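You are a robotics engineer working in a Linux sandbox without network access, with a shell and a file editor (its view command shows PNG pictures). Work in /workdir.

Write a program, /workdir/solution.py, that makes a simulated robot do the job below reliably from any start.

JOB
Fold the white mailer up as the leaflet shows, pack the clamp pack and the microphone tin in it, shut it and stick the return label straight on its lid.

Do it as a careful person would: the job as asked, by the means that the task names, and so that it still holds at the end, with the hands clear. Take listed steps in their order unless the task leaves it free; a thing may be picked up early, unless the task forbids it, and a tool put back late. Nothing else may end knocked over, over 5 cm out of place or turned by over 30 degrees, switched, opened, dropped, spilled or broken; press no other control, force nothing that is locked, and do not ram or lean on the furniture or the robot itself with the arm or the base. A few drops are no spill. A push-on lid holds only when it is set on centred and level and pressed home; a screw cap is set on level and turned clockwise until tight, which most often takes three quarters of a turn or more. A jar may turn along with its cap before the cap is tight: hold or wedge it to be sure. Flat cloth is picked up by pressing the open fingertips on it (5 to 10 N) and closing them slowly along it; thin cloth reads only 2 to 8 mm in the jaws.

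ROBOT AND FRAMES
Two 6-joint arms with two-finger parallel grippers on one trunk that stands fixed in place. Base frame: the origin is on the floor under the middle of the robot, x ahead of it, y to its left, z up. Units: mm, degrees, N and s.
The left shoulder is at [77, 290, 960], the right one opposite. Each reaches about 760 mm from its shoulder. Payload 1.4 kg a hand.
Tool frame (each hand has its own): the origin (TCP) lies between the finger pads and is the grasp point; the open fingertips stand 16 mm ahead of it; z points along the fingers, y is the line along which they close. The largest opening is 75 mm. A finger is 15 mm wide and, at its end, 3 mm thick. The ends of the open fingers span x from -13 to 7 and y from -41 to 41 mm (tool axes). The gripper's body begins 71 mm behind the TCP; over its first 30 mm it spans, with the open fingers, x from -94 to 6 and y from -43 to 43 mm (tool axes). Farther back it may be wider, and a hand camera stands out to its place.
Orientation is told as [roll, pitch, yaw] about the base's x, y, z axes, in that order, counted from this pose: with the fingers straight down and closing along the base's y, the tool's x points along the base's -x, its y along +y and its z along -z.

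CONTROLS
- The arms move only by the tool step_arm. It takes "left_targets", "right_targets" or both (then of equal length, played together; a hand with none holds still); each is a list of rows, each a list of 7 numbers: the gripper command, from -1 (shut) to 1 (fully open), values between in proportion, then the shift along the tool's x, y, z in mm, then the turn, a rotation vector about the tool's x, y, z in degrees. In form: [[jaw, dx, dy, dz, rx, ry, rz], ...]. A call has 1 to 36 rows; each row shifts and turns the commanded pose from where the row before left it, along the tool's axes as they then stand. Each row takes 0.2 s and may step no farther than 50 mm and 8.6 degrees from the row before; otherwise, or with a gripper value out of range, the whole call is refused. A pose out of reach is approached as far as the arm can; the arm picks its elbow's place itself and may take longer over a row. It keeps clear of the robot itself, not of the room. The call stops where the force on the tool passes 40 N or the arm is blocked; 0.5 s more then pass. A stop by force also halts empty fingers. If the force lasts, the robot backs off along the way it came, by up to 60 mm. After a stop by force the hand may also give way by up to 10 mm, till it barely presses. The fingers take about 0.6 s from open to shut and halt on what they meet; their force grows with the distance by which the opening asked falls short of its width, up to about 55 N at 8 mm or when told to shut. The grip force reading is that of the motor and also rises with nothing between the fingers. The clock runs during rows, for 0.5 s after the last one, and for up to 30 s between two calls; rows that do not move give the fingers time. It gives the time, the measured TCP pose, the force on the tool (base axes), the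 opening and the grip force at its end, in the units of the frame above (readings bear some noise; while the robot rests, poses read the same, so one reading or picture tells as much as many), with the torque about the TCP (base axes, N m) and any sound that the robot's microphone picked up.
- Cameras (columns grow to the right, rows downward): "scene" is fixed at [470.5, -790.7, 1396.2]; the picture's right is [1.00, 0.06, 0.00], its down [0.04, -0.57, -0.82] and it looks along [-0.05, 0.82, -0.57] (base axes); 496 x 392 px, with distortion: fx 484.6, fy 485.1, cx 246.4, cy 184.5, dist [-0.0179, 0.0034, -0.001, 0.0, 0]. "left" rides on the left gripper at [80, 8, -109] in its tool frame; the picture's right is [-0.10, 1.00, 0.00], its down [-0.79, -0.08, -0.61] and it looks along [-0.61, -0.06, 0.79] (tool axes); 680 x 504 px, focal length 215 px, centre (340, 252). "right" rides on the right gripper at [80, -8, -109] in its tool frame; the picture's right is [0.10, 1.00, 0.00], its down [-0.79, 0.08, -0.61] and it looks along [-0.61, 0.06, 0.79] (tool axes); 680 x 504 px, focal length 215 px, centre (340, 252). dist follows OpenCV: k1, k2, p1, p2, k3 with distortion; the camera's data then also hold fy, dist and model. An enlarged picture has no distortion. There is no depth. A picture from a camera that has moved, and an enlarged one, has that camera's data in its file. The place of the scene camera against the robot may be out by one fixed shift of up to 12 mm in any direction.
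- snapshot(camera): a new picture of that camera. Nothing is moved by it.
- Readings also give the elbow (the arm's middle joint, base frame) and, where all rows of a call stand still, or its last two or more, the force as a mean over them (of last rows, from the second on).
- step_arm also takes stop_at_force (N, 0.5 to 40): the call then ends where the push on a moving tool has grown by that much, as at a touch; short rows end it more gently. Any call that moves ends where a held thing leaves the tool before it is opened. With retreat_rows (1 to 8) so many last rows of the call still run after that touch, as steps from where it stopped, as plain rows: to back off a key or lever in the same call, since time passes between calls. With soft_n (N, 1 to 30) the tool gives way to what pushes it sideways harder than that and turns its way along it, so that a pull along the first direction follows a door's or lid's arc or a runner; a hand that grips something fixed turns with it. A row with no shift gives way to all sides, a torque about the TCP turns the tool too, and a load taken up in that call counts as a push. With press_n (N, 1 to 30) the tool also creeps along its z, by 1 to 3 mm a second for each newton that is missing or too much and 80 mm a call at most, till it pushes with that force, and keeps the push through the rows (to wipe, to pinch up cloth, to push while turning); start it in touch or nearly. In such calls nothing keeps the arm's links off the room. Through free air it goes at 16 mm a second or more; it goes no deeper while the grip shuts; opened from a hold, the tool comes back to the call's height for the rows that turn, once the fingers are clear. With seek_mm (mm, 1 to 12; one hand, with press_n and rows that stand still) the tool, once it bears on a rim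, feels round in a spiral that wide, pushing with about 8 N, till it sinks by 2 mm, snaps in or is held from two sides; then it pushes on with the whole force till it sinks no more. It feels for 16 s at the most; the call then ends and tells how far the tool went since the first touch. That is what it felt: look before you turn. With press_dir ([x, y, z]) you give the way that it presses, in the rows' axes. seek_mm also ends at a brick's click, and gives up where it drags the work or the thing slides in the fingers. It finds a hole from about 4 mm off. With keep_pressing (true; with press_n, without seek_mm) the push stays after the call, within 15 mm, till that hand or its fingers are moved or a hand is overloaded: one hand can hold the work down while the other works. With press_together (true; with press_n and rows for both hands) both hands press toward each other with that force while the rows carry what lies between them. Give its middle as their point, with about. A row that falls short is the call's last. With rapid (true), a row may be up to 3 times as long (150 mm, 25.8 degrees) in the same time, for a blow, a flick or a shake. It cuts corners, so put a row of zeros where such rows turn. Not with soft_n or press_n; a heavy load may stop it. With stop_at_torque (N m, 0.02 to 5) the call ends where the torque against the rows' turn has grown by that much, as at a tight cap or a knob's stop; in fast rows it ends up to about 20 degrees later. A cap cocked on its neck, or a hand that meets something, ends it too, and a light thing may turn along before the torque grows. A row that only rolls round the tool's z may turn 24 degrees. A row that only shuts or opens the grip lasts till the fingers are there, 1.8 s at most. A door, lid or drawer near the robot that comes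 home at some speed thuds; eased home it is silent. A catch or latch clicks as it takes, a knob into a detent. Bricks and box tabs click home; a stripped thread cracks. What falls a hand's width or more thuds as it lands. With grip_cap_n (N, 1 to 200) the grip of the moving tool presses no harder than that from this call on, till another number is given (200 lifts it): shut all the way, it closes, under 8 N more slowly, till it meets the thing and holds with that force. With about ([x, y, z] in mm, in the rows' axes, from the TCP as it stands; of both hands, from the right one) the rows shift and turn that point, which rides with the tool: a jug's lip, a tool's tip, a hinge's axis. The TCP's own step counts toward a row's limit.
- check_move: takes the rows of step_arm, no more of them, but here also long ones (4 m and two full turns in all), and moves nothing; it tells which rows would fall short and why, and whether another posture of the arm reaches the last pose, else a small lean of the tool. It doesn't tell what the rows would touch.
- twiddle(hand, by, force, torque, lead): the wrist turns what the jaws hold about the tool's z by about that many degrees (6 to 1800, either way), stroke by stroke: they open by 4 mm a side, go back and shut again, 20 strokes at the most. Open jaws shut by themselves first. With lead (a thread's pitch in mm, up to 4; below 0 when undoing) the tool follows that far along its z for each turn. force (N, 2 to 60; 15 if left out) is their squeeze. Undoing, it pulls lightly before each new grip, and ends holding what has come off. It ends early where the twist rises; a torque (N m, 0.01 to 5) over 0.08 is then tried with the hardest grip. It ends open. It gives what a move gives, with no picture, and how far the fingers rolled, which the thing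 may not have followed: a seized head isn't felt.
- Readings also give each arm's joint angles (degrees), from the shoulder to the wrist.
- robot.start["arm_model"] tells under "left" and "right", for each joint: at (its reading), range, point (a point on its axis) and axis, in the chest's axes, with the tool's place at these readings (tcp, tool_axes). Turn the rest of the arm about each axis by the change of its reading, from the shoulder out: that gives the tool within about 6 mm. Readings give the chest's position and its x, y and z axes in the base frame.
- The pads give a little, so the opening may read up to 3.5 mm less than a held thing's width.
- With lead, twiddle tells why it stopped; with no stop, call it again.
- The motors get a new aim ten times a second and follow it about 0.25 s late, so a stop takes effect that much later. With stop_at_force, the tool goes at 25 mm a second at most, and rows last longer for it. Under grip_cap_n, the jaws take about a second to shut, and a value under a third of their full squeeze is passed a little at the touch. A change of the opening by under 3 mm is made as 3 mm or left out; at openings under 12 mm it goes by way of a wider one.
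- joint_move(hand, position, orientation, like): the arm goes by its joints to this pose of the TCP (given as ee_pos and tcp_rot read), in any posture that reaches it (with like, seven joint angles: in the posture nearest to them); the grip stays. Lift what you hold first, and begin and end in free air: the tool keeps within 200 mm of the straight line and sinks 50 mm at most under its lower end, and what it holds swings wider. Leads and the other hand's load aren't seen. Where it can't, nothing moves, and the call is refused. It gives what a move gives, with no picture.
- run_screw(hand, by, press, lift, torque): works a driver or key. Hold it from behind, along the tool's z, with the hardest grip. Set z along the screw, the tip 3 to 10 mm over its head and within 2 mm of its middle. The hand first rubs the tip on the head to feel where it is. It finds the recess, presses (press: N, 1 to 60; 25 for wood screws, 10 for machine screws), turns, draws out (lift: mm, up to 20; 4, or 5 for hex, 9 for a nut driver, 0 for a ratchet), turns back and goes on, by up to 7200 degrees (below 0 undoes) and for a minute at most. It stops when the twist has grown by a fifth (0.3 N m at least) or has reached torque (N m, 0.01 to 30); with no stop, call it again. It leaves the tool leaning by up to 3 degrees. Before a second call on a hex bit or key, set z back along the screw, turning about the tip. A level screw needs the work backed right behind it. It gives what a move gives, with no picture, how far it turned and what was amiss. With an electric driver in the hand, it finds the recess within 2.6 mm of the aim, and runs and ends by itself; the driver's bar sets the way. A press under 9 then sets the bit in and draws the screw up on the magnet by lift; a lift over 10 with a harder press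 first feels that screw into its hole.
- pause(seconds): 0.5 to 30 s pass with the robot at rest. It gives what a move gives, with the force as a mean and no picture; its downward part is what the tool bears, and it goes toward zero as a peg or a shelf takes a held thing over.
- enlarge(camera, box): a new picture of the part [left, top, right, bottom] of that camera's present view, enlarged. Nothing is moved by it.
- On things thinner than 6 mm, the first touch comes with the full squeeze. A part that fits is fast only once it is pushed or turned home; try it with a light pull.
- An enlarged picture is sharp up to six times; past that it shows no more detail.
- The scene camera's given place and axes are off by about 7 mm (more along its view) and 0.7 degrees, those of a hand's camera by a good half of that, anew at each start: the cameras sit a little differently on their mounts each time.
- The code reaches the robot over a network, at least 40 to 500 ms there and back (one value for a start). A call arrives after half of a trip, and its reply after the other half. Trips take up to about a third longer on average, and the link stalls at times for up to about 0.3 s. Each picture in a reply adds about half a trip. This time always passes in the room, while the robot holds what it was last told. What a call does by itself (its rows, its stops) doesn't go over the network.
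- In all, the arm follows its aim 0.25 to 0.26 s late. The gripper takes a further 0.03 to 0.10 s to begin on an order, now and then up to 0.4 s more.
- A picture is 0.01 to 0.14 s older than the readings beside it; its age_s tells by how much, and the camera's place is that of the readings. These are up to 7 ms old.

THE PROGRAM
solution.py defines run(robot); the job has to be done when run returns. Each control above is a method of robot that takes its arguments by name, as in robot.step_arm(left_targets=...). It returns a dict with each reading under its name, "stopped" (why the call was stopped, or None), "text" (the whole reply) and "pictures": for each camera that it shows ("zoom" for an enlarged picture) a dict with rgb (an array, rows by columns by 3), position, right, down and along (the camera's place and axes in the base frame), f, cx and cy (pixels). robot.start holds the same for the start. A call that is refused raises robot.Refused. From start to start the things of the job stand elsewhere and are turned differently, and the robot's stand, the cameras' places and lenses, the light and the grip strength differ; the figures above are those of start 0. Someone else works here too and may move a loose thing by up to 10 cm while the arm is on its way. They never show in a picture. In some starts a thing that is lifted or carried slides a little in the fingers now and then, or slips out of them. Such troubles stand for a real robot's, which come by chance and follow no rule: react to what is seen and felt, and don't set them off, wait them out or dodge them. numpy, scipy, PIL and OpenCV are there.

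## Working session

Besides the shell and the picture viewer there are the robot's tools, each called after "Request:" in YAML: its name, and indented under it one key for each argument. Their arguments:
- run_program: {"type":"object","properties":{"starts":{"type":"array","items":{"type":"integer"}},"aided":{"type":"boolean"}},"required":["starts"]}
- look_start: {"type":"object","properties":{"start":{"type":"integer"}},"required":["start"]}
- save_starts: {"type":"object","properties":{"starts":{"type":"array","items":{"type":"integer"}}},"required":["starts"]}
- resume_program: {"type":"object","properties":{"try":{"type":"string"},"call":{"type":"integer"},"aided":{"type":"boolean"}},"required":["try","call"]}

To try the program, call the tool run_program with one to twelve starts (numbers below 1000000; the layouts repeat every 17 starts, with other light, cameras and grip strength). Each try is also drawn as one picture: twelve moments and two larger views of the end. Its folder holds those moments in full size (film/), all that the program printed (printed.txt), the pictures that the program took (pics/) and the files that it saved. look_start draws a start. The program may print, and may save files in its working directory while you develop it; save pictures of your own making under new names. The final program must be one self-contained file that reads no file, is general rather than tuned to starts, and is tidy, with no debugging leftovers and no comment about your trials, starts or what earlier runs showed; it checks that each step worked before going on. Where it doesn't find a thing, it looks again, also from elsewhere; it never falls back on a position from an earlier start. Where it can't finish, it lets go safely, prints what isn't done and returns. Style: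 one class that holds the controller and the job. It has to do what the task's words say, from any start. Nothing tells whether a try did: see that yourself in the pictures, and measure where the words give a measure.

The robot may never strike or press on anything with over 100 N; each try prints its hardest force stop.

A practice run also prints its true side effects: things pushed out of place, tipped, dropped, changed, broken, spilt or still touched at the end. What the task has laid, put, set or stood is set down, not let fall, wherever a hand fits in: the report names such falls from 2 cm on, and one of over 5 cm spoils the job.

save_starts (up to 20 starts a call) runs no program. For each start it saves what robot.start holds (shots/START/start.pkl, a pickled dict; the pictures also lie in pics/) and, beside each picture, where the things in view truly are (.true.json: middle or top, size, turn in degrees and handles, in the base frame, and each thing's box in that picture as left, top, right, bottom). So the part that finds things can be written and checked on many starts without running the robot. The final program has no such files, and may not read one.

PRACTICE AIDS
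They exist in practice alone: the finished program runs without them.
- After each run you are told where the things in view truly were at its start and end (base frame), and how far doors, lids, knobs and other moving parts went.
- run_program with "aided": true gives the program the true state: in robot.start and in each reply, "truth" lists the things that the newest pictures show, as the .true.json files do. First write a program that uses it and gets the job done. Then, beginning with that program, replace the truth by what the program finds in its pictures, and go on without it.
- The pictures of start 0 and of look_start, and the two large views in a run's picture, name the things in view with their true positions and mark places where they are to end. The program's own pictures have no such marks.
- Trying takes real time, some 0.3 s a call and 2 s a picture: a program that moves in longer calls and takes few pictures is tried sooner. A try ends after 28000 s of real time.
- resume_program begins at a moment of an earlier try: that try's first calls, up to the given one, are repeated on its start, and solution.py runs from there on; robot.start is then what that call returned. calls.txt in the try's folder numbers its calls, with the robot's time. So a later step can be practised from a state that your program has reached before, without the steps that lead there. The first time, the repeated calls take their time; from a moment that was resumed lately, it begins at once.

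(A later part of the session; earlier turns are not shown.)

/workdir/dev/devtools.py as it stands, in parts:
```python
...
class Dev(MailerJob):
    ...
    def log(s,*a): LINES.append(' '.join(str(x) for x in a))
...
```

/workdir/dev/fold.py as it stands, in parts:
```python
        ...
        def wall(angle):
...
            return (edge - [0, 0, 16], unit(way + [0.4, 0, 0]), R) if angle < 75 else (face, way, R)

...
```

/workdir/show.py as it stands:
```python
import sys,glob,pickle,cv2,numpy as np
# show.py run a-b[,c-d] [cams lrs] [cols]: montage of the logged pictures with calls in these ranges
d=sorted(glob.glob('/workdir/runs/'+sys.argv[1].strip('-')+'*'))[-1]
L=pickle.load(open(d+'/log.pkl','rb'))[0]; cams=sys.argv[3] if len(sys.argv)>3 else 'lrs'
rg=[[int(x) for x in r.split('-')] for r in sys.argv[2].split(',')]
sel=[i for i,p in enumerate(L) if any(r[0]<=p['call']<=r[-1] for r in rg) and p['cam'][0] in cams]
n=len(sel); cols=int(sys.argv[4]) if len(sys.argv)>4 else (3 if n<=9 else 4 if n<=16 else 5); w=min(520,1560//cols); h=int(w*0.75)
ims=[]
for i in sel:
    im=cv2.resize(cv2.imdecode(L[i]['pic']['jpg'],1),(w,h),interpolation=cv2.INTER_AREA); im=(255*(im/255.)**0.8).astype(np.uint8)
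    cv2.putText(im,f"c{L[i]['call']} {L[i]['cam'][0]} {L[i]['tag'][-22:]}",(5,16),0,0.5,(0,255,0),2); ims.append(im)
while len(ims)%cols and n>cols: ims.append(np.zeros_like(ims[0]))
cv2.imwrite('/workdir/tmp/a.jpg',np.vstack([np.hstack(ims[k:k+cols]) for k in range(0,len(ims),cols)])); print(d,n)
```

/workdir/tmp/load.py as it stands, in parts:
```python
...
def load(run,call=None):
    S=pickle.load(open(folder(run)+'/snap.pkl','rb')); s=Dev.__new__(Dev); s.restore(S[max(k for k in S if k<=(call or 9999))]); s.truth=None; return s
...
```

```bash
cd /workdir; sed -n 40,150p dev/core.py
```

```text
    'back': ('base', (51.4, 0), (1, 0), [(108.6, 80.8), (51.4, 80.8), (51.4, -80.8), (108.6, -80.8)]),
    'lid': ('back', (108.6, 0), (1, 0), [(208.5, 73.1), (108.6, 73.1), (108.6, -73.1), (208.5, -73.1)]),
    'flap': ('lid', (208.5, 0), (1, 0), [(260.3, 46), (254, 61.2), (239, 67.6), (208.5, 67.6), (208.5, -67.6), (239, -67.6),
                                         (254, -61.2), (260.3, -46)])}
for hand, side in SIDE.items():
    for name, parent, crease, outline in (
            ('front ear', 'front', 80, [(-55, 80), (-55, 124), (-59.2, 127.7), (-91.3, 127.6), (-105.6, 102.7), (-107, 80)]),
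            ('back ear', 'back', 80, [(107, 80), (105.6, 102.7), (91.3, 127.6), (59.2, 127.7), (55, 124), (55, 80)]),
            ('outer', 'base', 83.3, [(53.3, 83.3), (53.3, 140.3), (-53.3, 140.3), (-53.3, 83.3)]),
            ('top', hand + ' outer', 140.3, [(49.1, 140.3), (49.1, 147.1), (-49.1, 147.1), (-49.1, 140.3)]),
            ('inner', hand + ' top', 147.1, [(49, 147.1), (45.9, 202.5), (-45.9, 202.5), (-49, 147.1)]),
            ('wing', 'lid', 71.7, [(203, 71.7), (185.5, 120.4), (154.2, 120.4), (130.8, 104.6), (116, 87.3), (110, 71.7)])):
        PANELS[hand + ' ' + name] = (parent, (0, side * crease), (0, side), [(u, side * v) for u, v in outline][::side])


def turn(x=0.0, y=0.0, z=0.0):
    """The rotation matrix of a rotation vector in degrees."""
    return Rotation.from_rotvec([x, y, z], degrees=True).as_matrix()


def turn_of(R):
    """The rotation vector, in degrees, of a rotation matrix."""
    return Rotation.from_matrix(R).as_rotvec(degrees=True)


def unit(v):
    return np.asarray(v, float) / np.linalg.norm(v)


class MailerJob:
    def __init__(self, robot):
        self.robot = robot
        self.state = robot.start
        self.arm = {h: self.read_arm(h) for h in HANDS}
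        self.offset = {h: np.zeros(6) for h in HANDS}
        self.command = {h: self.reading(h) for h in HANDS}
        self.goal = {h: self.full(self.tip(h)) for h in HANDS}
        self.jaw = {h: self.state[h + '_grip_width'] for h in HANDS}
        self.given_mount = {}
        for h in HANDS:
            p, R = self.reading(h)
            cp, cR = self.given_camera(self.state['pictures'][h])
            self.given_mount[h] = (R.T @ (cp - p), R.T @ cR)
        self.mount = dict(self.given_mount)
        self.white, self.lens = {}, {}
        for camera, picture in self.state['pictures'].items():
            rgb = cv2.blur(picture['rgb'], (3, 3))
            self.white[camera] = np.median(rgb[rgb[..., 2] >= np.percentile(rgb[..., 2], 97)], axis=0).astype(np.float32)
            self.lens[camera] = dict(zip('pR', self.given_camera(picture)), size=np.array(rgb.shape[1::-1]),
                                     **{key: picture[key] for key in ('f', 'cx', 'cy')})
        self.box_p, self.box_R = np.zeros(3), np.eye(3)
        self.angle = dict.fromkeys(PANELS, 0.0)
        self.grips = {}
        self.clicks = 0
        self.views = []
        self.room = None

    # ---------------------------------------------------------------- kinematics

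    def read_arm(self, hand):
        model = self.state['arm_model'][hand]
        chest = np.array(self.state['chest position'])
        axis = np.array([unit(a) for a in np.array(model['axis'])[JOINTS]])
        low, high = np.array(model['range'])[JOINTS].T
        return dict(at=np.array(model['at'])[JOINTS], low=low, high=high, axis=axis,
                    point=np.array(model['point'])[JOINTS] + chest,
                    cross=np.array([np.cross(np.eye(3), a) for a in axis]), tcp=np.array(model['tcp']) + chest,
                    tool=Rotation.from_matrix(np.array(model['tool_axes']).T).as_matrix())

    def chain(self, hand, q):
        """The TCP's pose and the joints' points and axes at these joint angles."""
        arm = self.arm[hand]
        R, t = np.eye(3), np.zeros(3)
        points, axes = [], []
        for K, a, p, d in zip(arm['cross'], arm['axis'], arm['point'], np.radians(q - arm['at'])):
            points.append(R @ p + t)
            axes.append(R @ a)
            M = np.eye(3) + np.sin(d) * K + (1 - np.cos(d)) * K @ K
            t = t + R @ (p - M @ p)
            R = R @ M
        return R @ arm['tcp'] + t, R @ arm['tool'], np.array(points), np.array(axes)

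    def solve(self, hand, p, R, q):
        """Joint angles near q for a TCP pose, and by how many mm the pose is missed."""
        arm = self.arm[hand]
        for _ in range(60):
            pq, Rq, points, axes = self.chain(hand, q)
            e = np.r_[p - pq, 150 * np.radians(turn_of(R @ Rq.T))]
            miss = np.linalg.norm(e)
            if miss < 0.05:
                break
            J = np.hstack([np.cross(axes, pq - points), 150 * axes]).T
            dq = np.degrees(J.T @ np.linalg.solve(J @ J.T + (20 + miss) * np.eye(6), e))
            new = np.clip(q + dq * min(1, 25 / np.abs(dq).max()), arm['low'], arm['high'])
            if np.abs(new - q).max() < 0.005:
                break
            q = new
        return q, miss

    def margin(self, hand, q):
        return min((q - self.arm[hand]['low']).min(), (self.arm[hand]['high'] - q).min())

    def joints(self, hand):
        return np.array(self.state[hand + '_joint angles'])[JOINTS]

    def reading(self, hand):
        R = Rotation.from_euler('xyz', self.state[hand + '_tcp_rot'], degrees=True).as_matrix() @ DOWN
        return np.array(self.state[hand + '_ee_pos']), R

    def corrected(self, hand, p, R, q, offset):
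        """The true TCP pose that belongs to a pose and joint angles as they are read."""
```

```bash
cd /workdir; sed -n 1,225p dev/fold.py
```

```text
    # ---------------------------------------------------------------- poses in the mailer's frame

    def pose(self, place, R, force=(0, 0, 0), lever=(0, 0, 0)):
        """A pose of the tips from a place and a force in the mailer's axes; the force acts `lever` away from them."""
        force = self.box_R @ np.array(force, float)
        return self.at(*place), R, np.r_[force, np.cross(self.box_R @ np.array(lever, float) / 1000, force)]

    def turned(self, R, w):
        return self.box_R @ turn(*w) @ self.box_R.T @ R

    def slanted(self, hand, outward, back, roll=0.0):
        """The hand leans to its own side and toward the front; its camera faces the front, or with roll 90 that side."""
        return self.box_R @ turn(-SIDE[hand] * outward) @ turn(y=-back) @ turn(z=-SIDE[hand] * roll) @ DOWN

    def roomy(self, near, far):
        """A lean toward the robot, which has to be the less the nearer to it the mailer lies."""
        return np.interp(self.box_p[0], [340, 375], [near, far])

    def aside(self, hand, *rolls):
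        """Put the hand out of the way, turned to each of these rolls in turn; with no roll its camera overlooks the mailer."""
        self.go(hand, *[self.pose((-10, SIDE[hand] * 210, 135), self.slanted(hand, 20, 5, roll)) for roll in rolls], step=40, rest=1)

    def frame(self, panel, angles):
        """The turn and shift that take a panel of the flat blank to its place at these crease angles."""
        parent, crease, out, _ = PANELS[panel]
        if parent is None:
            return np.eye(3), np.zeros(3)
        R, t = self.frame(parent, angles)
        M, c = turn(*(angles.get(panel, 0) * np.cross(np.r_[out, 0], UP))), np.r_[crease, CARD / 2]
        return R @ M, t + R @ (c - M @ c)

    def outside(self, panel, spot, angles, behind=4.0):
        """Where a fingertip stands that touches the outside of a panel at a spot of the flat blank, and the way it pushes."""
        M, t = self.frame(panel, angles)
        return M @ np.r_[spot, CARD / 2 - behind] + t, M[:, 2]

    def stiffness(self, hand, way):
        """The force per millimetre with which the arm resists a push along this direction."""
        points, axes = self.chain(hand, self.joints(hand))[2:]
        levers = np.cross(axes, (self.tip(hand)[0] - points) / 1000) @ way
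        return 1e-3 / (levers ** 2 / STIFFNESS).sum()

    def sweep(self, hand, path, stops, force, most=10.0):
        """Push a panel through these angles, the harder the more the fingertip lags; path(angle) is place, way, orientation."""
        for a, b in zip(stops, stops[1:] + stops[-1:] * 2):
            steps = [path(angle) for angle in np.linspace(a, b, int(abs(b - a) / 12) + 2)[1:]]
            self.go(hand, *[(*self.pose(place, R, force * way), *jaw) for place, way, R, *jaw in steps], step=15, rest=1)
            way = self.box_R @ steps[-1][1]
            lag = (self.goal[hand][0] - self.tip(hand)[0]) @ way
            if b == stops[-1]: self.say('sweep %.0f %.1fN lag %.0f' % (b, force, lag), hand)
            if np.linalg.norm(self.goal[OTHER[hand]][0] - self.tip(OTHER[hand])[0]) > 22:
                raise RuntimeError('the mailer gave way instead of its crease')
            if b == stops[-1] and lag < 3:
                break
            force = np.clip(force + 0.9 * lag * self.stiffness(hand, way), 0, most)
        return force

    def hold(self, hand, u, v, R, force=18.0, jaw=0.0):
        """Press the mailer to the table with shut fingertips."""
        down = self.touch(hand, *self.pose((u, v, CARD), R, -force * UP))
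        self.go(hand, self.pose((u, v, 100), R), down[0], jaw=jaw, rest=1)
        self.settle(hand, *down[0], within=3, tries=1)
        self.go(hand, *down[1:])

    def lift(self, hand, height=100.0):
        p, R = self.tip(hand)[0], self.goal[hand][1]
        self.go(hand, (p, R), (np.r_[p[:2], TABLE + height], R))

    # ---------------------------------------------------------------- the flat blank

    def steer(self, target):
        """Slide the flat blank to a place and square to the robot, caged between two fingertips in opposite corners."""
        yaw, start = turn_of(self.box_R)[2], self.box_p
        swing = np.clip(yaw, -60, 60)
        n = int(max(np.linalg.norm(target - start) / 10, abs(swing) / 4)) + 2
        above, paths, ends = {}, {}, {}
        for h in HANDS:
            flip = SIDE[h] * np.array([1 if yaw > 0 else -1, 1, 0])
            places = [self.at(*(flip * c)) for c in ((72, 150, 0), (70, 140, 0), (68, 132, 0), (62, 131, 0))]
            places += [start + s * (target - start) + turn(z=yaw - s * swing) @ (flip * [56, 130, 0]) for s in np.linspace(0, 1, n)]
            for roll, lean in product((0, -80 * SIDE[h]), (5, 12, -8, 20, -20, 28, 36, 44)):
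                poses = [(p + [0, 0, 1], self.stance(h, p, lean, 0, roll), np.r_[3 * unit(p - last + [0, 0, -1e-3])[:2], -5])
                         for p, last in zip(places, places[:1] + places)]
                above[h] = [(poses[0][0] + [0, 0, z], poses[0][1]) for z in (90, 16)]
                if self.reaches(h, above[h] + poses + [(poses[-1][0] + [0, 0, 70], poses[-1][1])]):
                    break
            paths[h], ends[h] = self.touch(h, *poses[0]) + poses[1:], poses[-1]
        self.move(**above, jaw=dict.fromkeys(HANDS, 0), rest=1)
        for h in HANDS:
            self.settle(h, *above[h][-1], within=2.5)
        self.move(**paths, rest=1)
        for _ in range(2):
            self.say('steered', *HANDS)
            lag = {h: (ends[h][0] - self.tip(h)[0]) * [1, 1, 0] for h in HANDS}
            if 4 < max(map(np.linalg.norm, lag.values())) < 45:
                self.move(**{h: [(self.goal[h][0] + lag[h], *ends[h][1:])] for h in HANDS}, step=8, rest=1)
        self.box_p = (self.tip('left')[0] + self.tip('right')[0]) / 2 * [1, 1, 0] + TABLE * UP
        self.box_R = turn(z=yaw - swing)
        self.move(**{h: [(self.tip(h)[0] + [0, 0, z], self.goal[h][1]) for z in (0, 12, 70)] for h in HANDS}, rest=1)

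    def prise(self, hand, edge, out, camera, tilt=42.0, land=(7.0, 0.0)):
        """Raise a panel that lies on the table: one finger bears on the card past the crease, the other lifts the edge."""
        edge, out, camera = np.r_[edge, 0.0], np.r_[out, 0.0], np.r_[camera, 0.0]
        axis = np.cross(out, UP)

        def on_toe(R, place, angle, force):
            lever = turn(*(angle * axis)) @ (out * OPEN / 2)
            return self.pose(place - lever, self.turned(R, angle * axis), force, lever)

        def on_heel(R, angle, width, press, share=0.9):
            lever = turn(*(angle * axis)) @ (-out * width / 2)
            return self.pose(edge - width * out + CARD * UP - lever, self.turned(R, angle * axis), -press * UP, share * lever)

        start = edge + land[0] * out + land[1] * camera
        for lean in (0.03, 0.15, 0.25, 0.35):
            R = self.facing(-lean * camera - UP, camera)
            down = self.touch(hand, *on_toe(R, start, -8, -4 * UP))
            down += [on_toe(R, edge - 2 * out, a, -f * UP - out) for a, f in ((-8, 4), (-3, 6))]
            if self.reaches(hand, down + [on_heel(R, -2.3, OPEN, 20, 0.2), on_heel(R, tilt + 1, OPEN, 20), on_heel(R, tilt + 1, 60, 0)]):
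                break
        self.go(hand, on_toe(R, start + 60 * UP, -8, 0 * UP), down[0], jaw=OPEN, rest=1, grip_cap_n=200)
        self.settle(hand, *down[0], within=1.5, tries=2)
        press = min(30, 98 * self.stiffness(hand, UP))
        self.go(hand, *down[1:], on_heel(R, -2.3, OPEN, press, 0.2), step=5)
        self.go(hand, jaw=0, rest=2, grip_cap_n=0.43 * press)
        width = self.state[hand + '_grip_width']
        self.say('pinch %.2f %.0fN %.0fN' % (lean, press, self.state[hand + '_grasp_force']), hand)
        self.go(hand, *[on_heel(R, a, width, press) for a in np.r_[4, np.linspace(11, tilt, 5)]], swing=8.3)
        self.say('tilt %.0fN' % self.state[hand + '_grasp_force'], hand)
        held = self.state[hand + '_grip_width'] > 50
        self.go(hand, on_heel(R, tilt, OPEN, 10), jaw=OPEN, grip_cap_n=200, rest=1)
        p, tilted = on_heel(R, tilt, OPEN, 0)[:2]
        self.go(hand, (p, tilted), (p + 60 * UP, R))
        return held

    # ---------------------------------------------------------------- walls and ears

    def raise_front(self):
        self.aside('right', 45)
        self.hold('left', 22, 42, self.slanted('left', 39, 0, 90), 26)
        R = self.slanted('right', 27, self.roomy(0, 8), 85)

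        def wall(angle):
            edge, way = self.outside('front', (-109, -45), {'front': angle}, 2)
            face = self.outside('front', (-51.4 - 43, -45), {'front': angle})[0]
            return (edge - [0, 0, 16], unit(way + [0.4, 0, 0]), R) if angle < 75 else (face, way, R)

        self.go('right', self.pose((-105, -50, 70), R), self.pose((-120, -46, 30), R), self.pose((-120, -46, 14), R), jaw=0, rest=1)
        self.go('right', self.pose((-114, -46, 5), R), self.pose(wall(22)[0], R, (1.5, 0, 0)), step=5)
        force = self.sweep('right', wall, [22, 50, 90, 115, 138], 4)
        for force in np.arange(force + 3, 28, 3.5):
            u, _, z = self.local(self.tip('right')[0])
            place, way, _ = wall(max(135, np.degrees(np.arctan2(z - 1.5, -51.4 - u)) + 9))
            self.go('right', self.pose(place, R, force * way), rest=2)
            self.say('flat %d' % force, 'right')
        self.go('right', self.pose(place, R, force * way), rest=12)
        self.say('flat', 'right')
        self.go('right', *[self.pose(wall(a)[0], R) for a in np.linspace(145, 76, 6)], step=20)
        self.lift('right')
        self.lift('left')
        self.angle.update({'front': 95, 'left front ear': -42, 'right front ear': -42})

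    def tilted(self, hand, place, R, press, back, tilt):
        """The pose of a hand that holds the mailer and has rolled it about the lower edge on that hand's side."""
        place = place + back * unit(UP - self.box_R.T @ R[:, 2])
        edge, roll = np.array([0, SIDE[hand] * 90.0, 0]), (-SIDE[hand] * tilt, 0, 0)
        return self.pose(edge + turn(*roll) @ (place - edge), self.turned(R, roll), -press * UP)

    def by_front(self, hand, angle, press=0.0, back=0.0, tilt=0.0, lean=24.0):
        """The pose of a hand that holds the front wall at this angle."""
        R = self.turned(self.slanted(hand, lean, 0, 90), (0, angle - 90, 0))
        place = self.outside('front', (-72 - lean / 3, SIDE[hand] * (57 - 0.38 * lean)), {'front': angle}, 0)[0]
        return self.tilted(hand, place, R, press, back, tilt)

    def by_rim(self, hand, angle, press=0.0, back=0.0):
        """The pose of a hand that holds the front wall and keeps out of the way of the lid."""
        return self.by_front(hand, angle, press, back, lean=42)

    def by_ear(self, hand, angle, press=0.0, back=0.0, tilt=0.0, ear=88.0, lean=-38.0):
        """The pose of a hand that holds the back wall at this angle by its ear."""
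        R = self.turned(self.slanted(hand, 90 - ear, lean), (0, -angle, 0))
        panel = hand + ' back ear'
        place = self.outside(panel, (81, SIDE[hand] * 104), {'back': angle, panel: ear}, 0)[0]
        return self.tilted(hand, place, R, press, back, tilt)

    def by_side(self, hand, angle=90.0, press=0.0, back=0.0, tilt=0.0):
        """The pose of a hand that holds the double wall on its side."""
        R = self.slanted(hand, 0, 48)
        return self.tilted(hand, np.array([2, SIDE[hand] * 80, 33]), R, press, back, tilt)

    def grip(self, hand, by, angle, jaw=40.0):
        """Take hold of a panel; by(hand, angle) is the pose for it."""
        way = [by(hand, angle, back=back) for back in (80, 45)]
        self.go(hand, *(way if self.track(hand, way, 40, 8) else way[1:]), jaw=jaw, rest=1)
        self.settle(hand, *by(hand, angle, back=45)[:2], within=3, tries=1)
        self.go(hand, by(hand, angle), step=15, rest=1)
        self.clamp(hand, by)

    def clamp(self, hand, by):
        self.go(hand, jaw=0, rest=2)
        self.grips[hand] = by
        self.say('gripped', hand)
        if self.state[hand + '_grip_width'] < 1:
            raise RuntimeError('the fingers missed the card')

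    def carry(self, hand, angle, target):
        """Slide the mailer, which this hand holds, to a place and square to the robot."""
        place = self.local(self.tip(hand)[0])
        self.box_p, self.box_R = target, np.eye(3)
        p, R = self.at(*place), self.grips[hand](hand, angle)[1]
        self.go(hand, (p, R), step=10, rest=1)
        self.settle(hand, p, R, within=4)
        self.box_p = self.box_p + (self.tip(hand)[0] - p) * [1, 1, 0]
        self.say('carried', hand)

    def release(self, hand, angle=90.0):
        by = self.grips.pop(hand)
        self.go(hand, by(hand, angle), jaw=30, rest=2)
        self.go(hand, by(hand, angle, back=45), by(hand, angle, back=80))

    def fold_ear(self, hand, end, top=180):
        side, panel = SIDE[hand], '%s %s ear' % (hand, end)
        start = self.angle[panel]
        stances = {'front': ([12, 25, 36, 36, 32], [self.roomy(9, 18), self.roomy(9, 14), 8, -5, -18], [95, 85, 35, 0, 0]),
```

```bash
cd /workdir; sed -n 225,440p dev/fold.py
```

```text
        stances = {'front': ([12, 25, 36, 36, 32], [self.roomy(9, 18), self.roomy(9, 14), 8, -5, -18], [95, 85, 35, 0, 0]),
                   'back': ([42, 42, 42, 36, 25], [3, 3, 3, 6, 10], [0, 0, 0, 0, 0])}[end]

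        def ear(angle, behind=5.0):
            R = self.slanted(hand, *[np.interp(angle, [-40, 0, 60, 110, 160], a) for a in stances])
            return *self.outside(panel, (80 if end == 'back' else -73, side * 116), {**self.angle, panel: angle}, behind), R

        p, _, R = ear(start, 16)
        away = -self.box_R.T @ R[:, 2]
        self.go(hand, self.pose(p + 40 * away + 65 * UP, R), self.pose(p + 40 * away + 15 * UP, R), self.pose(p, R), jaw=0)
        self.sweep(hand, ear, [start] + [a for a in (10, 60, 120, 160) if a > start + 25] + [top], 1.5, 4)
        p, way, R = ear(top)
        away = -self.box_R.T @ R[:, 2]
        self.go(hand, self.pose(p, R), self.pose(p - 12 * way, R), self.pose(p - 15 * way + 75 * away, R))
        self.angle[panel] = 92

    def crease_ear(self, hand, holder):
        """Bend a back ear up, which the holder offers by tilting the mailer."""
        def astride(lean, v, z, jaw):
            return *self.pose((80, SIDE[hand] * v, z), self.slanted(hand, lean, 10)), jaw

        by_ear = partial(self.by_ear, lean=10)
        self.go(holder, self.by_front(holder, 90, 1, tilt=18), rest=1)
        self.go(hand, astride(45, 160, 130, OPEN), astride(50, 138, 84, OPEN), rest=1)
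        self.go(hand, astride(50, 118, 60, OPEN), astride(50, 96, 54, OPEN), step=12)
        self.go(hand, astride(45, 98, 56, 0), step=1, rest=3)
        self.say('pinched', hand)
        self.move(**{holder: [self.by_front(holder, 90, 3)], hand: [by_ear(hand, 0, ear=70)]}, step=10, swing=4, rest=1)
        self.go(hand, by_ear(hand, 0, 1, ear=102), rest=1)
        self.say('bent', hand)
        self.go(hand, by_ear(hand, 0, ear=75), by_ear(hand, 0, ear=55))
        self.go(hand, by_ear(hand, 0, ear=55), jaw=30, rest=1)
        self.go(hand, by_ear(hand, 0, back=70, ear=55))
        self.angle[hand + ' back ear'] = 52

    def lift_back(self, hand):
        """Raise the back wall by an ear; from flat the wrist needs two grips for it."""
        start = self.angle['back']
        if start < 18:
            by_ear = partial(self.by_ear, lean=-8)
            self.grip(hand, by_ear, start, 36)
            self.go(hand, *[by_ear(hand, a, 3, ear=90) for a in np.linspace(start, 60, 8)], rest=1)
            self.say('lifted', hand)
            start = 27
            self.go(hand, *[by_ear(hand, a, ear=90) for a in np.linspace(52, start, 4)])
            self.go(hand, jaw=30, rest=2)
            self.go(hand, self.by_ear(hand, start), rest=1)
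            self.clamp(hand, self.by_ear)
        else:
            self.grip(hand, self.by_ear, start, 36)
        self.go(hand, *[self.by_ear(hand, a, 3) for a in np.linspace(start, 85, 8)], rest=1)
        self.angle['back'] = 85
        self.say('swung', hand)

    def roll_side(self, hand, tilt):
        """Raise a side wall from below, while the other hand tilts the mailer, and roll its inner wall over the ears."""
        side, holder = SIDE[hand], OTHER[hand]
        by = self.grips[holder]

        def fingers(v, z, lean, jaw, force=(0, 0), finger=1, u=-9):
            """One fingertip (1: the inner, -1: the outer) stands at v and z."""
            place = np.array([u, side * v, z]) + finger * (turn(-side * lean) @ [0, side, 0]) * jaw / 2
            return *self.pose(place, self.slanted(hand, lean, np.interp(v, [105, 170], [30, 15])), (0, side * force[0], force[1])), jaw

        def flap(outer, top, lean, jaw, force):
            p, way = self.outside(hand + ' inner', (0, side * 186), {hand + ' outer': outer, hand + ' top': top}, 3)
            return fingers(side * p[1], p[2], lean, jaw, force * way[1:] * [side, 1], u=-16)

        def astride(top, inner, reach, low, force):
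            """The outer fingertip leans on the outer wall, `low` above the table; the other bears on the inner wall."""
            angles = {hand + ' outer': 90, hand + ' top': top, hand + ' inner': inner}
            p = self.outside(hand + ' inner', (0, side * (147.1 + reach)), angles, 1.5)[0]
            across, up = 85 - side * p[1], p[2] - low
            return fingers(85, low, np.degrees(np.arctan2(up, across)), np.hypot(across, up), force, -1)

        end = 295 * np.array([np.cos(np.radians(tilt - 2)), np.sin(np.radians(tilt - 2))]) - [90, 0]
        self.go(holder, by(holder, 85, 4, tilt=tilt), rest=1); self.say('tilted', holder)
        under = [fingers(end[0] + v, end[1] + z, 50, 0, u=-16) for v, z in ((34, 40), (22, -26), (-18, -34))]
        self.go(hand, *under, step=20)
        self.say('under', hand)
        self.move(**{holder: [by(holder, 85, 7)], hand: [fingers(*((175, 28) if tilt < 15 else (140, 56)), 50, 0, (-0.5, 0.5), u=-16)]},
                  step=8, swing=4, rest=1)
        self.say('down', hand)
        self.go(hand, fingers(132, 62, 50, 0, (-1, 1), u=-16), fingers(104, 90, 52, 0, (-1, 1), u=-16), flap(88, 20, 55, 10, 1.5), step=15)
        self.go(holder, by(holder, 92, 7))
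        self.angle.update({'back': 90, hand + ' outer': 88, hand + ' top': 20, hand + ' inner': 15})
        self.say('a', hand)
        self.see(hand)
        self.go(hand, flap(90, 35, 58, 60, 2.5), astride(35, 18, 38, 34, (-4, -2)), step=10, rest=1)
        self.say('b', hand)
        self.go(hand, astride(60, 25, 28, 37, (-3, -4)), astride(85, 20, 18, 40, (-2, -6)), swing=3, rest=2)
        self.say('d', hand)
        self.go(hand, astride(90, 40, 30, 33, (-2, -3)), fingers(88, 25, -8, 33, (-1, -1), -1), swing=4, rest=1)
        self.say('f', hand)
        self.go(hand, fingers(88, 24, -8, 24, (-1, 0), -1), fingers(88, 24, -7, 14, (-1, 0), -1), fingers(86, 24, -2, 10, (0, 0), -1),
                swing=1, rest=2)
        self.say('i', hand)
        self.go(hand, fingers(85, 24, 3, 10, (0, -8), -1), swing=3, rest=2)
        self.say('j', hand)
        self.angle.update({hand + ' outer': 90, hand + ' top': 84, hand + ' inner': 96})

    def squeeze(self, hand):
        """Squeeze a double wall till its tab stands over the slot."""
        self.go(hand, self.pose((-9, SIDE[hand] * 80, 24), self.slanted(hand, 1, 30)), jaw=0, rest=4, grip_cap_n=22)
        self.say('squeezed', hand)
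        self.go(hand, jaw=30, rest=2, grip_cap_n=200)
        self.say('open', hand)

    def press_home(self, hand):
        """Press on the top of a double wall, so that its tab goes home in the slot."""
        side, R = SIDE[hand], self.slanted(hand, 52, 25)
        self.go(hand, self.pose((-9, side * 68, 95), R), jaw=0, rest=1)
        self.go(hand, *self.touch(hand, *self.pose((-9, side * 66, 60), R, (0, 0, -12))), jaw=0, rest=3)
        self.say('pressed', hand)
        self.lift(hand, 110)

    # ---------------------------------------------------------------- the lid

    def by_wing(self, hand, angle, press=0.0, back=0.0):
        """The pose of a hand that holds a wing of the upright lid at this angle."""
        R = self.turned(self.slanted(hand, 52, 0, 90), (0, 0, SIDE[hand] * angle))
        place = self.outside(hand + ' wing', (163, SIDE[hand] * 92), {'back': 90, hand + ' wing': angle}, 0)[0]
        return self.tilted(hand, place, R, press, back, 0)

    def by_flap(self, hand, angle, press=0.0, back=0.0):
        """The pose of a hand that holds the tuck flap of the upright lid at this angle; the lid leans back as it bends."""
        lid = -0.14 * angle
        R = self.turned(self.slanted(hand, 30, 0, 90), (0, -angle - lid, 0))
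        place = self.outside('flap', (225, SIDE[hand] * 46), {'back': 90, 'lid': lid, 'flap': angle}, 0)[0]
        return self.tilted(hand, place, R, press, back, 0)

    def crease(self, hand, by, angle):
        """Take a flat panel between the fingers, bend it to this angle and let it spring back."""
        self.grip(hand, by, 0, 50)
        self.go(hand, *[by(hand, a) for a in np.linspace(0, angle, 10)], rest=1)
        self.say('bent', hand)
        self.go(hand, *[by(hand, a) for a in np.linspace(angle - 10, angle / 2, 4)])
        self.release(hand, angle / 2)

    def fold_wing(self, hand):
        """Push a creased wing round with the front finger, the other being behind the lid, and pinch it flat."""
        side = SIDE[hand]

        def finger(u, v, jaw, force=0.0):
            return *self.pose((u + jaw / 2, side * v, 110), self.slanted(hand, np.interp(v, [50, 100], [64, 52]), 0, 90), (0, -side * force, 0)), jaw

        p, R = finger(26, 120, 44)[:2]
        self.go(hand, (p + self.box_R @ [-5, side * 25, 35], R), finger(26, 120, 44), jaw=44, rest=1)
        self.settle(hand, p, R, within=2.5, tries=2)
        self.go(hand, finger(24, 85, 44, 0.5), finger(23, 65, 42, 2.5), finger(26, 45, 34, 2.5), step=12, rest=1)
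        self.say('pushed', hand)
        self.go(hand, finger(38, 36, 20, 1), finger(48, 34, 0), step=4, rest=3)
        self.say('flat', hand)
        self.go(hand, finger(30, 42, 30), finger(28, 70, 34), finger(28, 120, 34), step=15)
        self.go(hand, (p + self.box_R @ [0, side * 40, 45], R))
        self.angle[hand + ' wing'] = 91

    def fold_flap(self, hand):
        """Push the creased flap down with the front finger, the other being behind the lid."""
        def finger(u, z, jaw, force=0.0):
            return *self.pose((u + jaw / 2, SIDE[hand] * 20, z), self.slanted(hand, 26, 0, 90), (0.25 * force, 0, -force)), jaw

        self.go(hand, finger(0, 222, 44), finger(26, 205, 44), rest=1)
        self.settle(hand, *finger(26, 205, 44)[:2], within=2, tries=2)
        self.go(hand, finger(26, 180, 44, 1), finger(28, 158, 44, 4), step=10, rest=1)
        self.say('down', hand)

    def shut(self, hand, other):
        """Lead the corner that the flap makes with the lid into the mailer, and press the lid home with the other hand."""
        v = SIDE[hand] * 26

        def corner(lid, press, flap=122.0, reach=28.0):
            """One fingertip lies on the flap, `reach` from its crease, and the other on the lid."""
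            angles, lean = {'back': 90, 'lid': lid, 'flap': flap}, np.interp(lid, [0, 20, 70], [-4, 0, 36])
            p = self.outside('flap', (208.5 + reach, v), angles, 1.5)[0]
            on_lid, normal = self.outside('lid', (160, v), angles, 1.5)
            across = turn(y=-lean) @ [1, 0, 0]
            jaw = (on_lid - p) @ normal / (across @ normal)
            return *self.pose(p + across * jaw / 2, self.turned(self.slanted(hand, 26, 0, 90), (0, -lean, 0)), -press * UP), jaw

        self.go(hand, corner(2, 4), step=6, rest=1)
        self.say('corner', hand)
        self.release(other)
        self.aside(other, 80, 0)
        self.angle['flap'] = 122
        self.see(other)
        for lid in (22, 45, 68):
            self.go(hand, *[corner(a, 3.5) for a in np.linspace(lid - 15, lid, 3)], step=8, rest=1)
            self.say('lid %d' % lid, hand)
            self.angle['lid'] = lid
            self.see(other, 'lid')
            if self.angle['lid'] < lid - 14:
                raise RuntimeError('the lid did not follow the fingers')
        R = self.slanted(other, 30, 8)

        def on_lid(angle, reach=50.0):
            return self.outside('lid', (108.6 + reach, SIDE[other] * 42), {'back': 90, 'lid': angle}, 2)[0]

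        self.go(other, self.pose(on_lid(68) + [0, SIDE[other] * 20, 60], R), *self.touch(other, *self.pose(on_lid(68), R, -5 * UP)), jaw=0, rest=1)
        self.say('taken', other)
        p, R1 = self.tip(hand)[0], self.goal[hand][1]
        self.go(hand, (p - 15 * R1[:, 2], R1, [], 45), (p - 60 * R1[:, 2] + 20 * UP, R1), step=10)
        self.say('out', hand)
        for press in (6, 10, 15):
            self.go(other, self.pose(on_lid(90), R, -press * UP), step=5, rest=2)
            self.say('press', other)
        self.lift(other, 120)
        self.angle.update({'lid': 90, 'flap': 88})
```

```bash
cd /workdir; cat dev/job.py
```

```text
    # ---------------------------------------------------------------- packing and labelling

    def pick(self, hand, name):
        """Take a thing with the hand leaning as it has to in the mailer; returns its width in the fingers."""
        p, yaw = self.find_thing(hand, name)
        away = self.stance(hand, p)
        if name == 'tin':
            grips = [(turn_of(away @ DOWN)[2] + a, 48) for a in (0, 30, -30, 60, -60, 90, -90)]
        else:
            grips = sorted([(yaw + a, 56 if a % 180 else 40) for a in (0, 90, 180, 270)],
                           key=lambda g: np.linalg.norm(turn_of(away.T @ turn(z=g[0]) @ DOWN)) + 3 * g[1])
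        for bearing, width in grips:
            R = turn(z=bearing) @ turn(y=-PACKING_LEAN) @ DOWN
            if self.reaches(hand, [(p + z * UP, R) for z in (100, -16, 40)]):
                break
        self.go(hand, (p + 90 * UP, R), (p + 30 * UP, R), jaw=OPEN, rest=1)
        self.settle(hand, p + 30 * UP, R, within=2)
        near = self.find_thing(hand, name, p)[0]
        if np.linalg.norm(near - p) > 15:
            raise RuntimeError('the %s has been moved' % name)
        self.go(hand, (self.goal[hand][0] + near - p - 36 * UP, R), step=6, rest=1)
        self.settle(hand, near - 12 * UP, R, within=2, tries=2)
        self.go(hand, jaw=0, rest=2, grip_cap_n=12)
        self.say('picked', hand)
        self.lift(hand, 45)
        return width

    def pack(self, hand, name, v):
        width = self.pick(hand, name)
        R = self.slanted(hand, 0, PACKING_LEAN)
        over = self.pose((-6, v, 85), R)
        for path in ([self.pose((-6, SIDE[hand] * 175, 50), R)], [self.pose((-6, SIDE[hand] * 140, 85), R), over]):
            self.go(hand, *path, step=20, rest=1)
            if abs(self.state[hand + '_grip_width'] - width) > 6:
                raise RuntimeError('the %s is not in the fingers' % name)
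        self.settle(hand, *over[:2], within=2)
        p = self.goal[hand][0] * [1, 1, 0] + (TABLE + 7) * UP
        self.go(hand, (p + 23 * UP, R), *self.touch(hand, p, R, -4 * UP), step=12, rest=1)
        self.say('set', hand)
        self.go(hand, jaw=width + 8, rest=2, grip_cap_n=200)
        p = self.tip(hand)[0]
        self.go(hand, (p, R), (p + self.box_R @ [-5, 0, 40], R), (p + self.box_R @ [-15, 0, 110], R), step=15, rest=1)
        self.packed[name] = self.holds_thing(hand, name)

    def take_label(self, hand):
        """Pinch the end of the label that stands out from its feeder and peel it off; returns the hand's stance to it."""
        middle, M = self.find_label(hand)
        for lean, skew in product((45, 38, 30, 22), (0, 12, 24, 32)):
            stance = turn(x=-skew) @ turn(z=90) @ DOWN
            p, R, along = middle + M @ [-29, 0, 0], M @ turn(y=-lean) @ stance, M @ turn(y=-lean) @ -UP
            above, stance = [(p - 30 * along + 40 * UP, R), (p - 30 * along, R)], turn(y=-45) @ stance
            if self.reaches(hand, above + [(p, R), (p + M @ [-5, 0, 80], R), self.pose((-10, SIDE[hand] * 150, 170), self.box_R @ stance),
                                           self.pose((-45, 0, 70), self.box_R @ stance)]):
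                break
        self.go(hand, *above, jaw=44, rest=1)
        self.settle(hand, *above[1], within=2)
        self.go(hand, (self.goal[hand][0] + 30 * along, R), step=10, rest=1)
        self.settle(hand, p, R, within=2, tries=2)
        self.go(hand, jaw=0, rest=2)
        self.say('pinch', hand)
        self.go(hand, (p + M @ [-3, 0, 30], R), (p + M @ [-5, 0, 80], R), step=8)
        return stance

    def stick_label(self, hand):
        """Lay the label on the lid from its far end, hold it there with the other hand, let go and smooth it down."""
        other, R = OTHER[hand], self.box_R @ self.take_label(hand)
        self.go(hand, self.pose((-10, SIDE[hand] * 150, 170), R), self.pose((-12, 0, LID_TOP + 85), R), rest=1)
        self.settle(hand, *self.goal[hand][:2], within=2)
        length, v, yaw = self.held_label(hand)
        R = self.turned(R, (0, 0, -yaw))
        slopes = np.radians([65, 48, 35, 20, 6])
        arc = [self.pose((42.5 - length * np.cos(a), -v, LID_TOP + length * np.sin(a)), R) for a in slopes]
        self.go(hand, *arc[:2], step=8, rest=1)
        self.settle(hand, *arc[1][:2], within=1.5, tries=2)
        self.go(hand, *[(p + self.goal[hand][0] - arc[1][0], R) for p, *_ in arc[2:]], step=5, rest=1)
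        self.say('laid', hand)
        finger = self.slanted(other, 52, -12, 45)
        self.go(other, self.pose((18, SIDE[other] * 60, 140), finger), self.pose((18, 0, LID_TOP + 20), finger), jaw=0, rest=1)
        self.settle(other, *self.goal[other][:2], within=3, tries=1)
        self.go(other, *self.touch(other, *self.pose((18, 0, LID_TOP + 2), finger, -6 * UP)), rest=2)
        self.go(hand, jaw=12, rest=2)
        self.go(hand, self.pose((-55, 0, LID_TOP + 16), R), self.pose((-75, 0, LID_TOP + 36), R), step=6)
        self.go(hand, self.pose((-60, SIDE[hand] * 110, 130), R))
        self.aside(hand, 0)
        self.lift(other, 120)

    def smooth_label(self, hand):
        """Press the label down all over."""
        R = self.slanted(hand, 12, 10, 0)
        self.go(hand, self.pose((0, 0, 120), R), self.pose((0, 0, LID_TOP + 16), R), jaw=24, rest=1)
        self.settle(hand, *self.goal[hand][:2], within=2, tries=2)
        for u in (0, 17, 34, -17, -34):
            self.go(hand, *self.touch(hand, *self.pose((u, 0, LID_TOP + 2), R, -7 * UP)), rest=2)
            self.say('smooth', hand)
            self.go(hand, self.pose((u, 0, LID_TOP + 14), R))
        self.lift(hand, 120)

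    # ---------------------------------------------------------------- the job

    def inspect(self, *doubtful):
        """Put the free hands aside and look at the mailer."""
        free = [h for h in HANDS if h not in self.grips]
        for h in free:
            rolled = abs(self.box_R[:, 1] @ self.goal[h][1][:, 0]) > 0.4
            self.aside(h, *([80] if rolled else []), 0)
        self.see(free, *doubtful)

    def let_go(self, *hands):
        """Open the fingers and draw the hands back the way that they came."""
        for h in hands:
            self.grips.pop(h, None)
            p, R = self.tip(h)
            self.go(h, (p, R), jaw=min(OPEN, self.state[h + '_grip_width'] + 25), rest=2, grip_cap_n=200)
            back = unit(UP - R[:, 2])
            self.go(h, (p + max(30, (TABLE + 130 - p[2]) / back[2]) * back, R), step=15)

    def achieve(self, panel, least, step, *arguments, tries=3):
        """Repeat a step till the pictures show the panel at this angle at least."""
        for _ in range(tries):
            if self.angle[panel] >= least:
                return
            try:
                step(*arguments)
            except RuntimeError as trouble:
                self.log('trouble with the', panel, ':', trouble); self.say('trouble', *HANDS)
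                self.let_go(*HANDS)
            self.inspect(panel)
            self.say('> ' + panel)
        if self.angle[panel] < least:
            raise RuntimeError('the %s is not folded' % panel)

    def steady(self, hand, by, place):
        """Have this hand, and no other, hold the mailer by its front wall, at this place."""
        if OTHER[hand] in self.grips or self.grips.get(hand, by) != by:
            for h in list(self.grips):
                self.release(h)
            self.inspect()
        if hand not in self.grips:
            self.aside(hand, 80)
            self.grip(hand, by, self.angle['front'])
        self.bring(hand, 90, place)

    def bring(self, hand, angle, place):
        if np.linalg.norm(place - self.box_p) > 12 or abs(turn_of(self.box_R)[2]) > 4:
            self.carry(hand, angle, place)
            self.inspect()

    def square_blank(self):
        for _ in range(4):
            target = self.place_for(378, -8)
            self.log('target', target, self.note, 'from', self.box_p, turn_of(self.box_R)[2])
            if np.linalg.norm(target - self.box_p) < 18 and abs(turn_of(self.box_R)[2]) < 6:
                return
            try:
                self.steer(target)
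            except RuntimeError as trouble:
                self.log('trouble with the blank:', trouble)
                self.let_go(*HANDS)
            self.locate_blank()
        raise RuntimeError('the blank is not squared')

    def prise_front(self):
        self.prise('right', (-109, -45), (-1, 0), (0, -1), 44)
        self.angle['front'] = 17

    def front_ear(self, hand):
        holder = OTHER[hand]
        self.steady(holder, self.by_front, self.place_for(378, -8))
        self.go(holder, self.by_front(holder, 82, 6))
        self.angle['front'] = 82
        self.fold_ear(hand, 'front')
        self.go(holder, self.by_front(holder, 90, 3))
        self.angle['front'] = 90

    def back_ear(self, hand):
        self.steady(OTHER[hand], self.by_front, self.place_for(378, -8, hand=[(u, SIDE[hand] * 215) for u in (80, 130, 180)] * (hand == 'right')))
        if self.angle[hand + ' back ear'] < 25:
            self.crease_ear(hand, OTHER[hand])
        else:
            self.fold_ear(hand, 'back')

    def first_side(self):
        if self.grips.get('right') != self.by_ear:
            self.steady('left', self.by_front, self.place_for(352, -8))
            self.go('left', self.by_front('left', 90, 3))
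            self.lift_back('right')
            self.release('left')
            self.inspect('back')
        self.bring('right', 85, self.place_for(378, -8, back=100, left=220))
        self.close_side('left', 13)

    def second_side(self):
        if self.grips.get('left') != self.by_side:
            self.grip('left', self.by_side, 90, 30)
        if 'right' in self.grips:
            self.release('right')
            self.inspect()
        self.bring('left', 90, self.place_for(380, 35, back=100, left=100))
        self.close_side('right', 24)

    def close_side(self, hand, tilt):
        clicks = self.clicks
        self.roll_side(hand, tilt)
        self.squeeze(hand)
        self.go(hand, self.pose((0, SIDE[hand] * 80, 100), self.slanted(hand, 0, 30)))
        if self.box_p[0] < 365:
            self.bring(OTHER[hand], 90, self.place_for(380, 0, back=100, left=100))
        if self.clicks == clicks:
            self.press_home(hand)
        self.log('clicks', self.clicks - clicks)

    def wing(self, hand):
        holder = OTHER[hand]
        self.steady(holder, self.by_rim, self.place_for(388, 42, back=100, left=100, right=100))
        self.go(holder, self.by_rim(holder, 90, 6))
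        self.aside(hand, 80)
        if self.angle[hand + ' wing'] < 25:
            self.crease(hand, self.by_wing, 102)
            self.angle[hand + ' wing'] = 50
        else:
            self.fold_wing(hand)

    def flap(self):
        self.steady('left', self.by_rim, self.place_for(388, 42, back=100, left=100, right=100))
        self.go('left', self.by_rim('left', 90, 6))
        self.aside('right', 80)
        high = self.pose((40, -130, 225), self.slanted('right', 40, 0, 90))
        self.go('right', high)
        if self.angle['flap'] < 25:
            self.crease('right', self.by_flap, 92)
            self.angle['flap'] = 43
            self.go('right', high)
        else:
            self.fold_flap('right')
            self.shut('right', 'left')

    def work(self):
        self.locate_blank()
        self.calibrate()
        self.square_blank()
        self.calibrate()
        self.achieve('front', 10, self.prise_front, tries=5)
        self.achieve('front', 84, self.raise_front)
        for hand in HANDS:
            self.achieve(hand + ' front ear', 84, self.front_ear, hand)
            self.achieve(hand + ' back ear', 84, self.back_ear, hand, tries=5)
        self.achieve('left outer', 85, self.first_side, tries=1)
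        self.achieve('right outer', 85, self.second_side, tries=1)
        self.release('left')
        self.inspect()
        self.packed = {}
        for name, v in (('pack', -29), ('tin', 28)):
            self.pack('left', name, v)
        self.inspect()
        for hand in HANDS:
            self.achieve(hand + ' wing', 82, self.wing, hand, tries=5)
        self.achieve('lid', 85, self.flap, tries=3)
        self.stick_label('right')
        self.inspect()
        self.smooth_label('left')
        self.inspect()
```

```bash
cd /workdir
ls runs | tail -8; cat runs/080*start5/lines.txt | cut -c1-190 | grep -E '^ *[0-9]+ >|calib|blank|target|gauge|clicks' ; python3 - <<'E'
import pickle,glob
L=pickle.load(open(glob.glob('/workdir/runs/080*start5')[0]+'/log.pkl','rb'))[0]
o=[]
for p in L:
    if p['cam']=='left' : o.append(f"{p['call']}:{p['tag']}")
print(' | '.join(o))
E
```

```text
076_start0
077_start0
078_start0
079_start0
080_start1
080_start10
080_start13
080_start5
blank 0.6387459 [486. -48. 740.] 0.0
calibrated on 16 views to 0.6 mm [  1.9  -0.4  -0.6  -2.3  -1.1   0.3  -3.   -3.    2.7   0.    0.1   0.1  -2.2  -0.2   0.    3.3   2.4   1.7  -7.9   7.2   4.1   0.    0.2   0.   -2.9 -32.1 
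gauge -2.6 [  2.1 -20.1]
target [378.  -8. 740.] 15.0 from [483.1 -80.1 740. ] -2.606053158131372
blank 0.81161284 [363.   0. 740.] 0.0
target [378.  -8. 740.] 15.0 from [371.5  -3.9 740. ] -0.6060531581313741
calibrated on 16 views to 0.6 mm [  2.1  -0.1  -1.1  -2.2  -1.2   0.4  -3.2  -3.2   1.4   0.    0.2   0.   -2.4  -0.4   0.4   3.3   2.5   1.7  -8.2   7.3   4.3   0.    0.2   0.   -3.2 -34.1 
gauge -2.7 [  4.3 -16.6]
139 > front @379,-3,-1  |box 0,0,1 y0 t0
164 > front @379,-3,-1 LFe=-42 RFe=-42 |box 0,0,2 y0 t0
183 > left front ear @383,-4,-2 F=89 LFe=99 RFe=-42 |box 0,0,2 y0 t0
196 > left back ear @388,-0,-2 F=90 LFe=99 RFe=-42 RBe=1 Lo=1 Ro=2 Rt=1 Ri=1 |box 0,0,2 y0 t1
211 > left back ear @377,-9,-1 F=90 LFe=99 RFe=-42 RBe=1 Lo=1 Ro=2 Rt=1 Ri=1 |box 0,0,3 y0 t1
237 > right front ear @383,-9,0 F=89 LFe=99 RFe=99 LBe=91 Lo=1 Ro=1 Rt=1 Ri=1 |box 0,0,2 y0 t0
250 > right back ear @386,-12,0 F=89 LFe=99 RFe=99 LBe=91 Lo=5 Ro=1 Lt=1 Rt=1 Ri=1 |box 0,0,2 y0 t0
260 > right back ear @386,-13,0 F=90 LFe=99 RFe=99 LBe=91 Lo=5 Ro=1 Lt=1 Rt=1 Ri=1 |box 0,0,2 y0 t0
clicks 1
309 > left outer @380,-9,3 F=89 B=87 RFe=99 RBe=87 Ro=2 Rt=1 Li=98 Ri=1 Lw=1 Rw=1 |box 0,0,1 y0 t0
clicks 1
345 > right outer @382,34,-1 F=90 B=89 LFe=90 LBe=90 Lo=90 Lt=81 Li=99 Ri=97 Lw=1 Rw=1 |box 0,0,1 y0 t0
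413 > left wing @382,37,-1 F=91 B=90 LFe=90 RFe=90 RBe=89 Ro=90 Rt=82 Li=98 Ri=97 Rw=1 |box 0,0,1 y0 t0
426 > left wing @382,37,-1 F=91 B=90 LFe=90 RFe=90 RBe=89 Ro=90 Rt=82 Li=98 Ri=97 Rw=1 |box 0,0,1 y0 t0
451 > right wing @382,36,1 F=90 B=89 LFe=90 RFe=90 LBe=89 Lo=90 Lt=81 Li=98 Ri=97 Lw=93 |box 0,0,1 y0 t0
463 > right wing @382,36,1 F=90 B=90 LFe=90 RFe=90 LBe=90 Lo=90 Lt=81 Li=98 Ri=97 Lw=93 |box 0,0,2 y0 t0
478 > lid @383,36,1 F=90 B=89 lid=-1 LFe=90 RFe=89 LBe=89 Lo=90 Lt=81 Li=98 Ri=97 Lw=93 |box 0,0,2 y0 t0
514 > lid @385,33,2 LFe=89 RFe=89 LBe=90 Lo=90 Ro=90 Lt=81 Rt=82 Li=98 Ri=97 Lw=93 Rw=92 |box 0,0,1 y0 t0
3: | 8:cal | 11:cal | 14:cal | 17:cal | 20:cal | 23:cal | 26:cal | 29:cal | 56:cal | 69:cal | 72:see left,right: | 77:cal | 80:cal | 83:cal | 86:cal | 89:cal | 92:cal | 95:cal | 98:cal | 125:cal | 137:see left,right:front | 162:see left,right:front | 181:see left:left front ear | 194:see left:left back ear | 200:see left: | 209:see left:left back ear | 216:see left,right: | 235:see right:right front ear | 248:see right:right back ear | 258:see right:right back ear | 264:see right: | 281:see left:back | 287:see left: | 295:see left: | 307:see left:left outer | 317:see right: | 322:see right: | 330:see right: | 343:see right:right outer | 350:see left,right: | 354:thing pack | 360:thing pack | 371:in pack | 373:thing tin | 378:thing tin | 390:in tin | 393:see left,right: | 411:see left:left wing | 424:see left:left wing | 431:see left,right: | 449:see right:right wing | 461:see right:right wing | 476:see right:lid | 489:see left: | 493:see left:lid | 497:see left:lid | 501:see left:lid | 512:see left,right:lid | 530:held | 544:see left,right: | 563:see left,right:
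```

```bash
cd /workdir; python3 show.py 080_start5 137-139,162-164,181-183,194-196 lrs 3; cp tmp/a.jpg tmp/b.jpg;  python3 show.py 080_start5 281-283,307-309,350-352,393-395 lrs 3
```

```text
/workdir/runs/080_start5 12
/workdir/runs/080_start5 12
```

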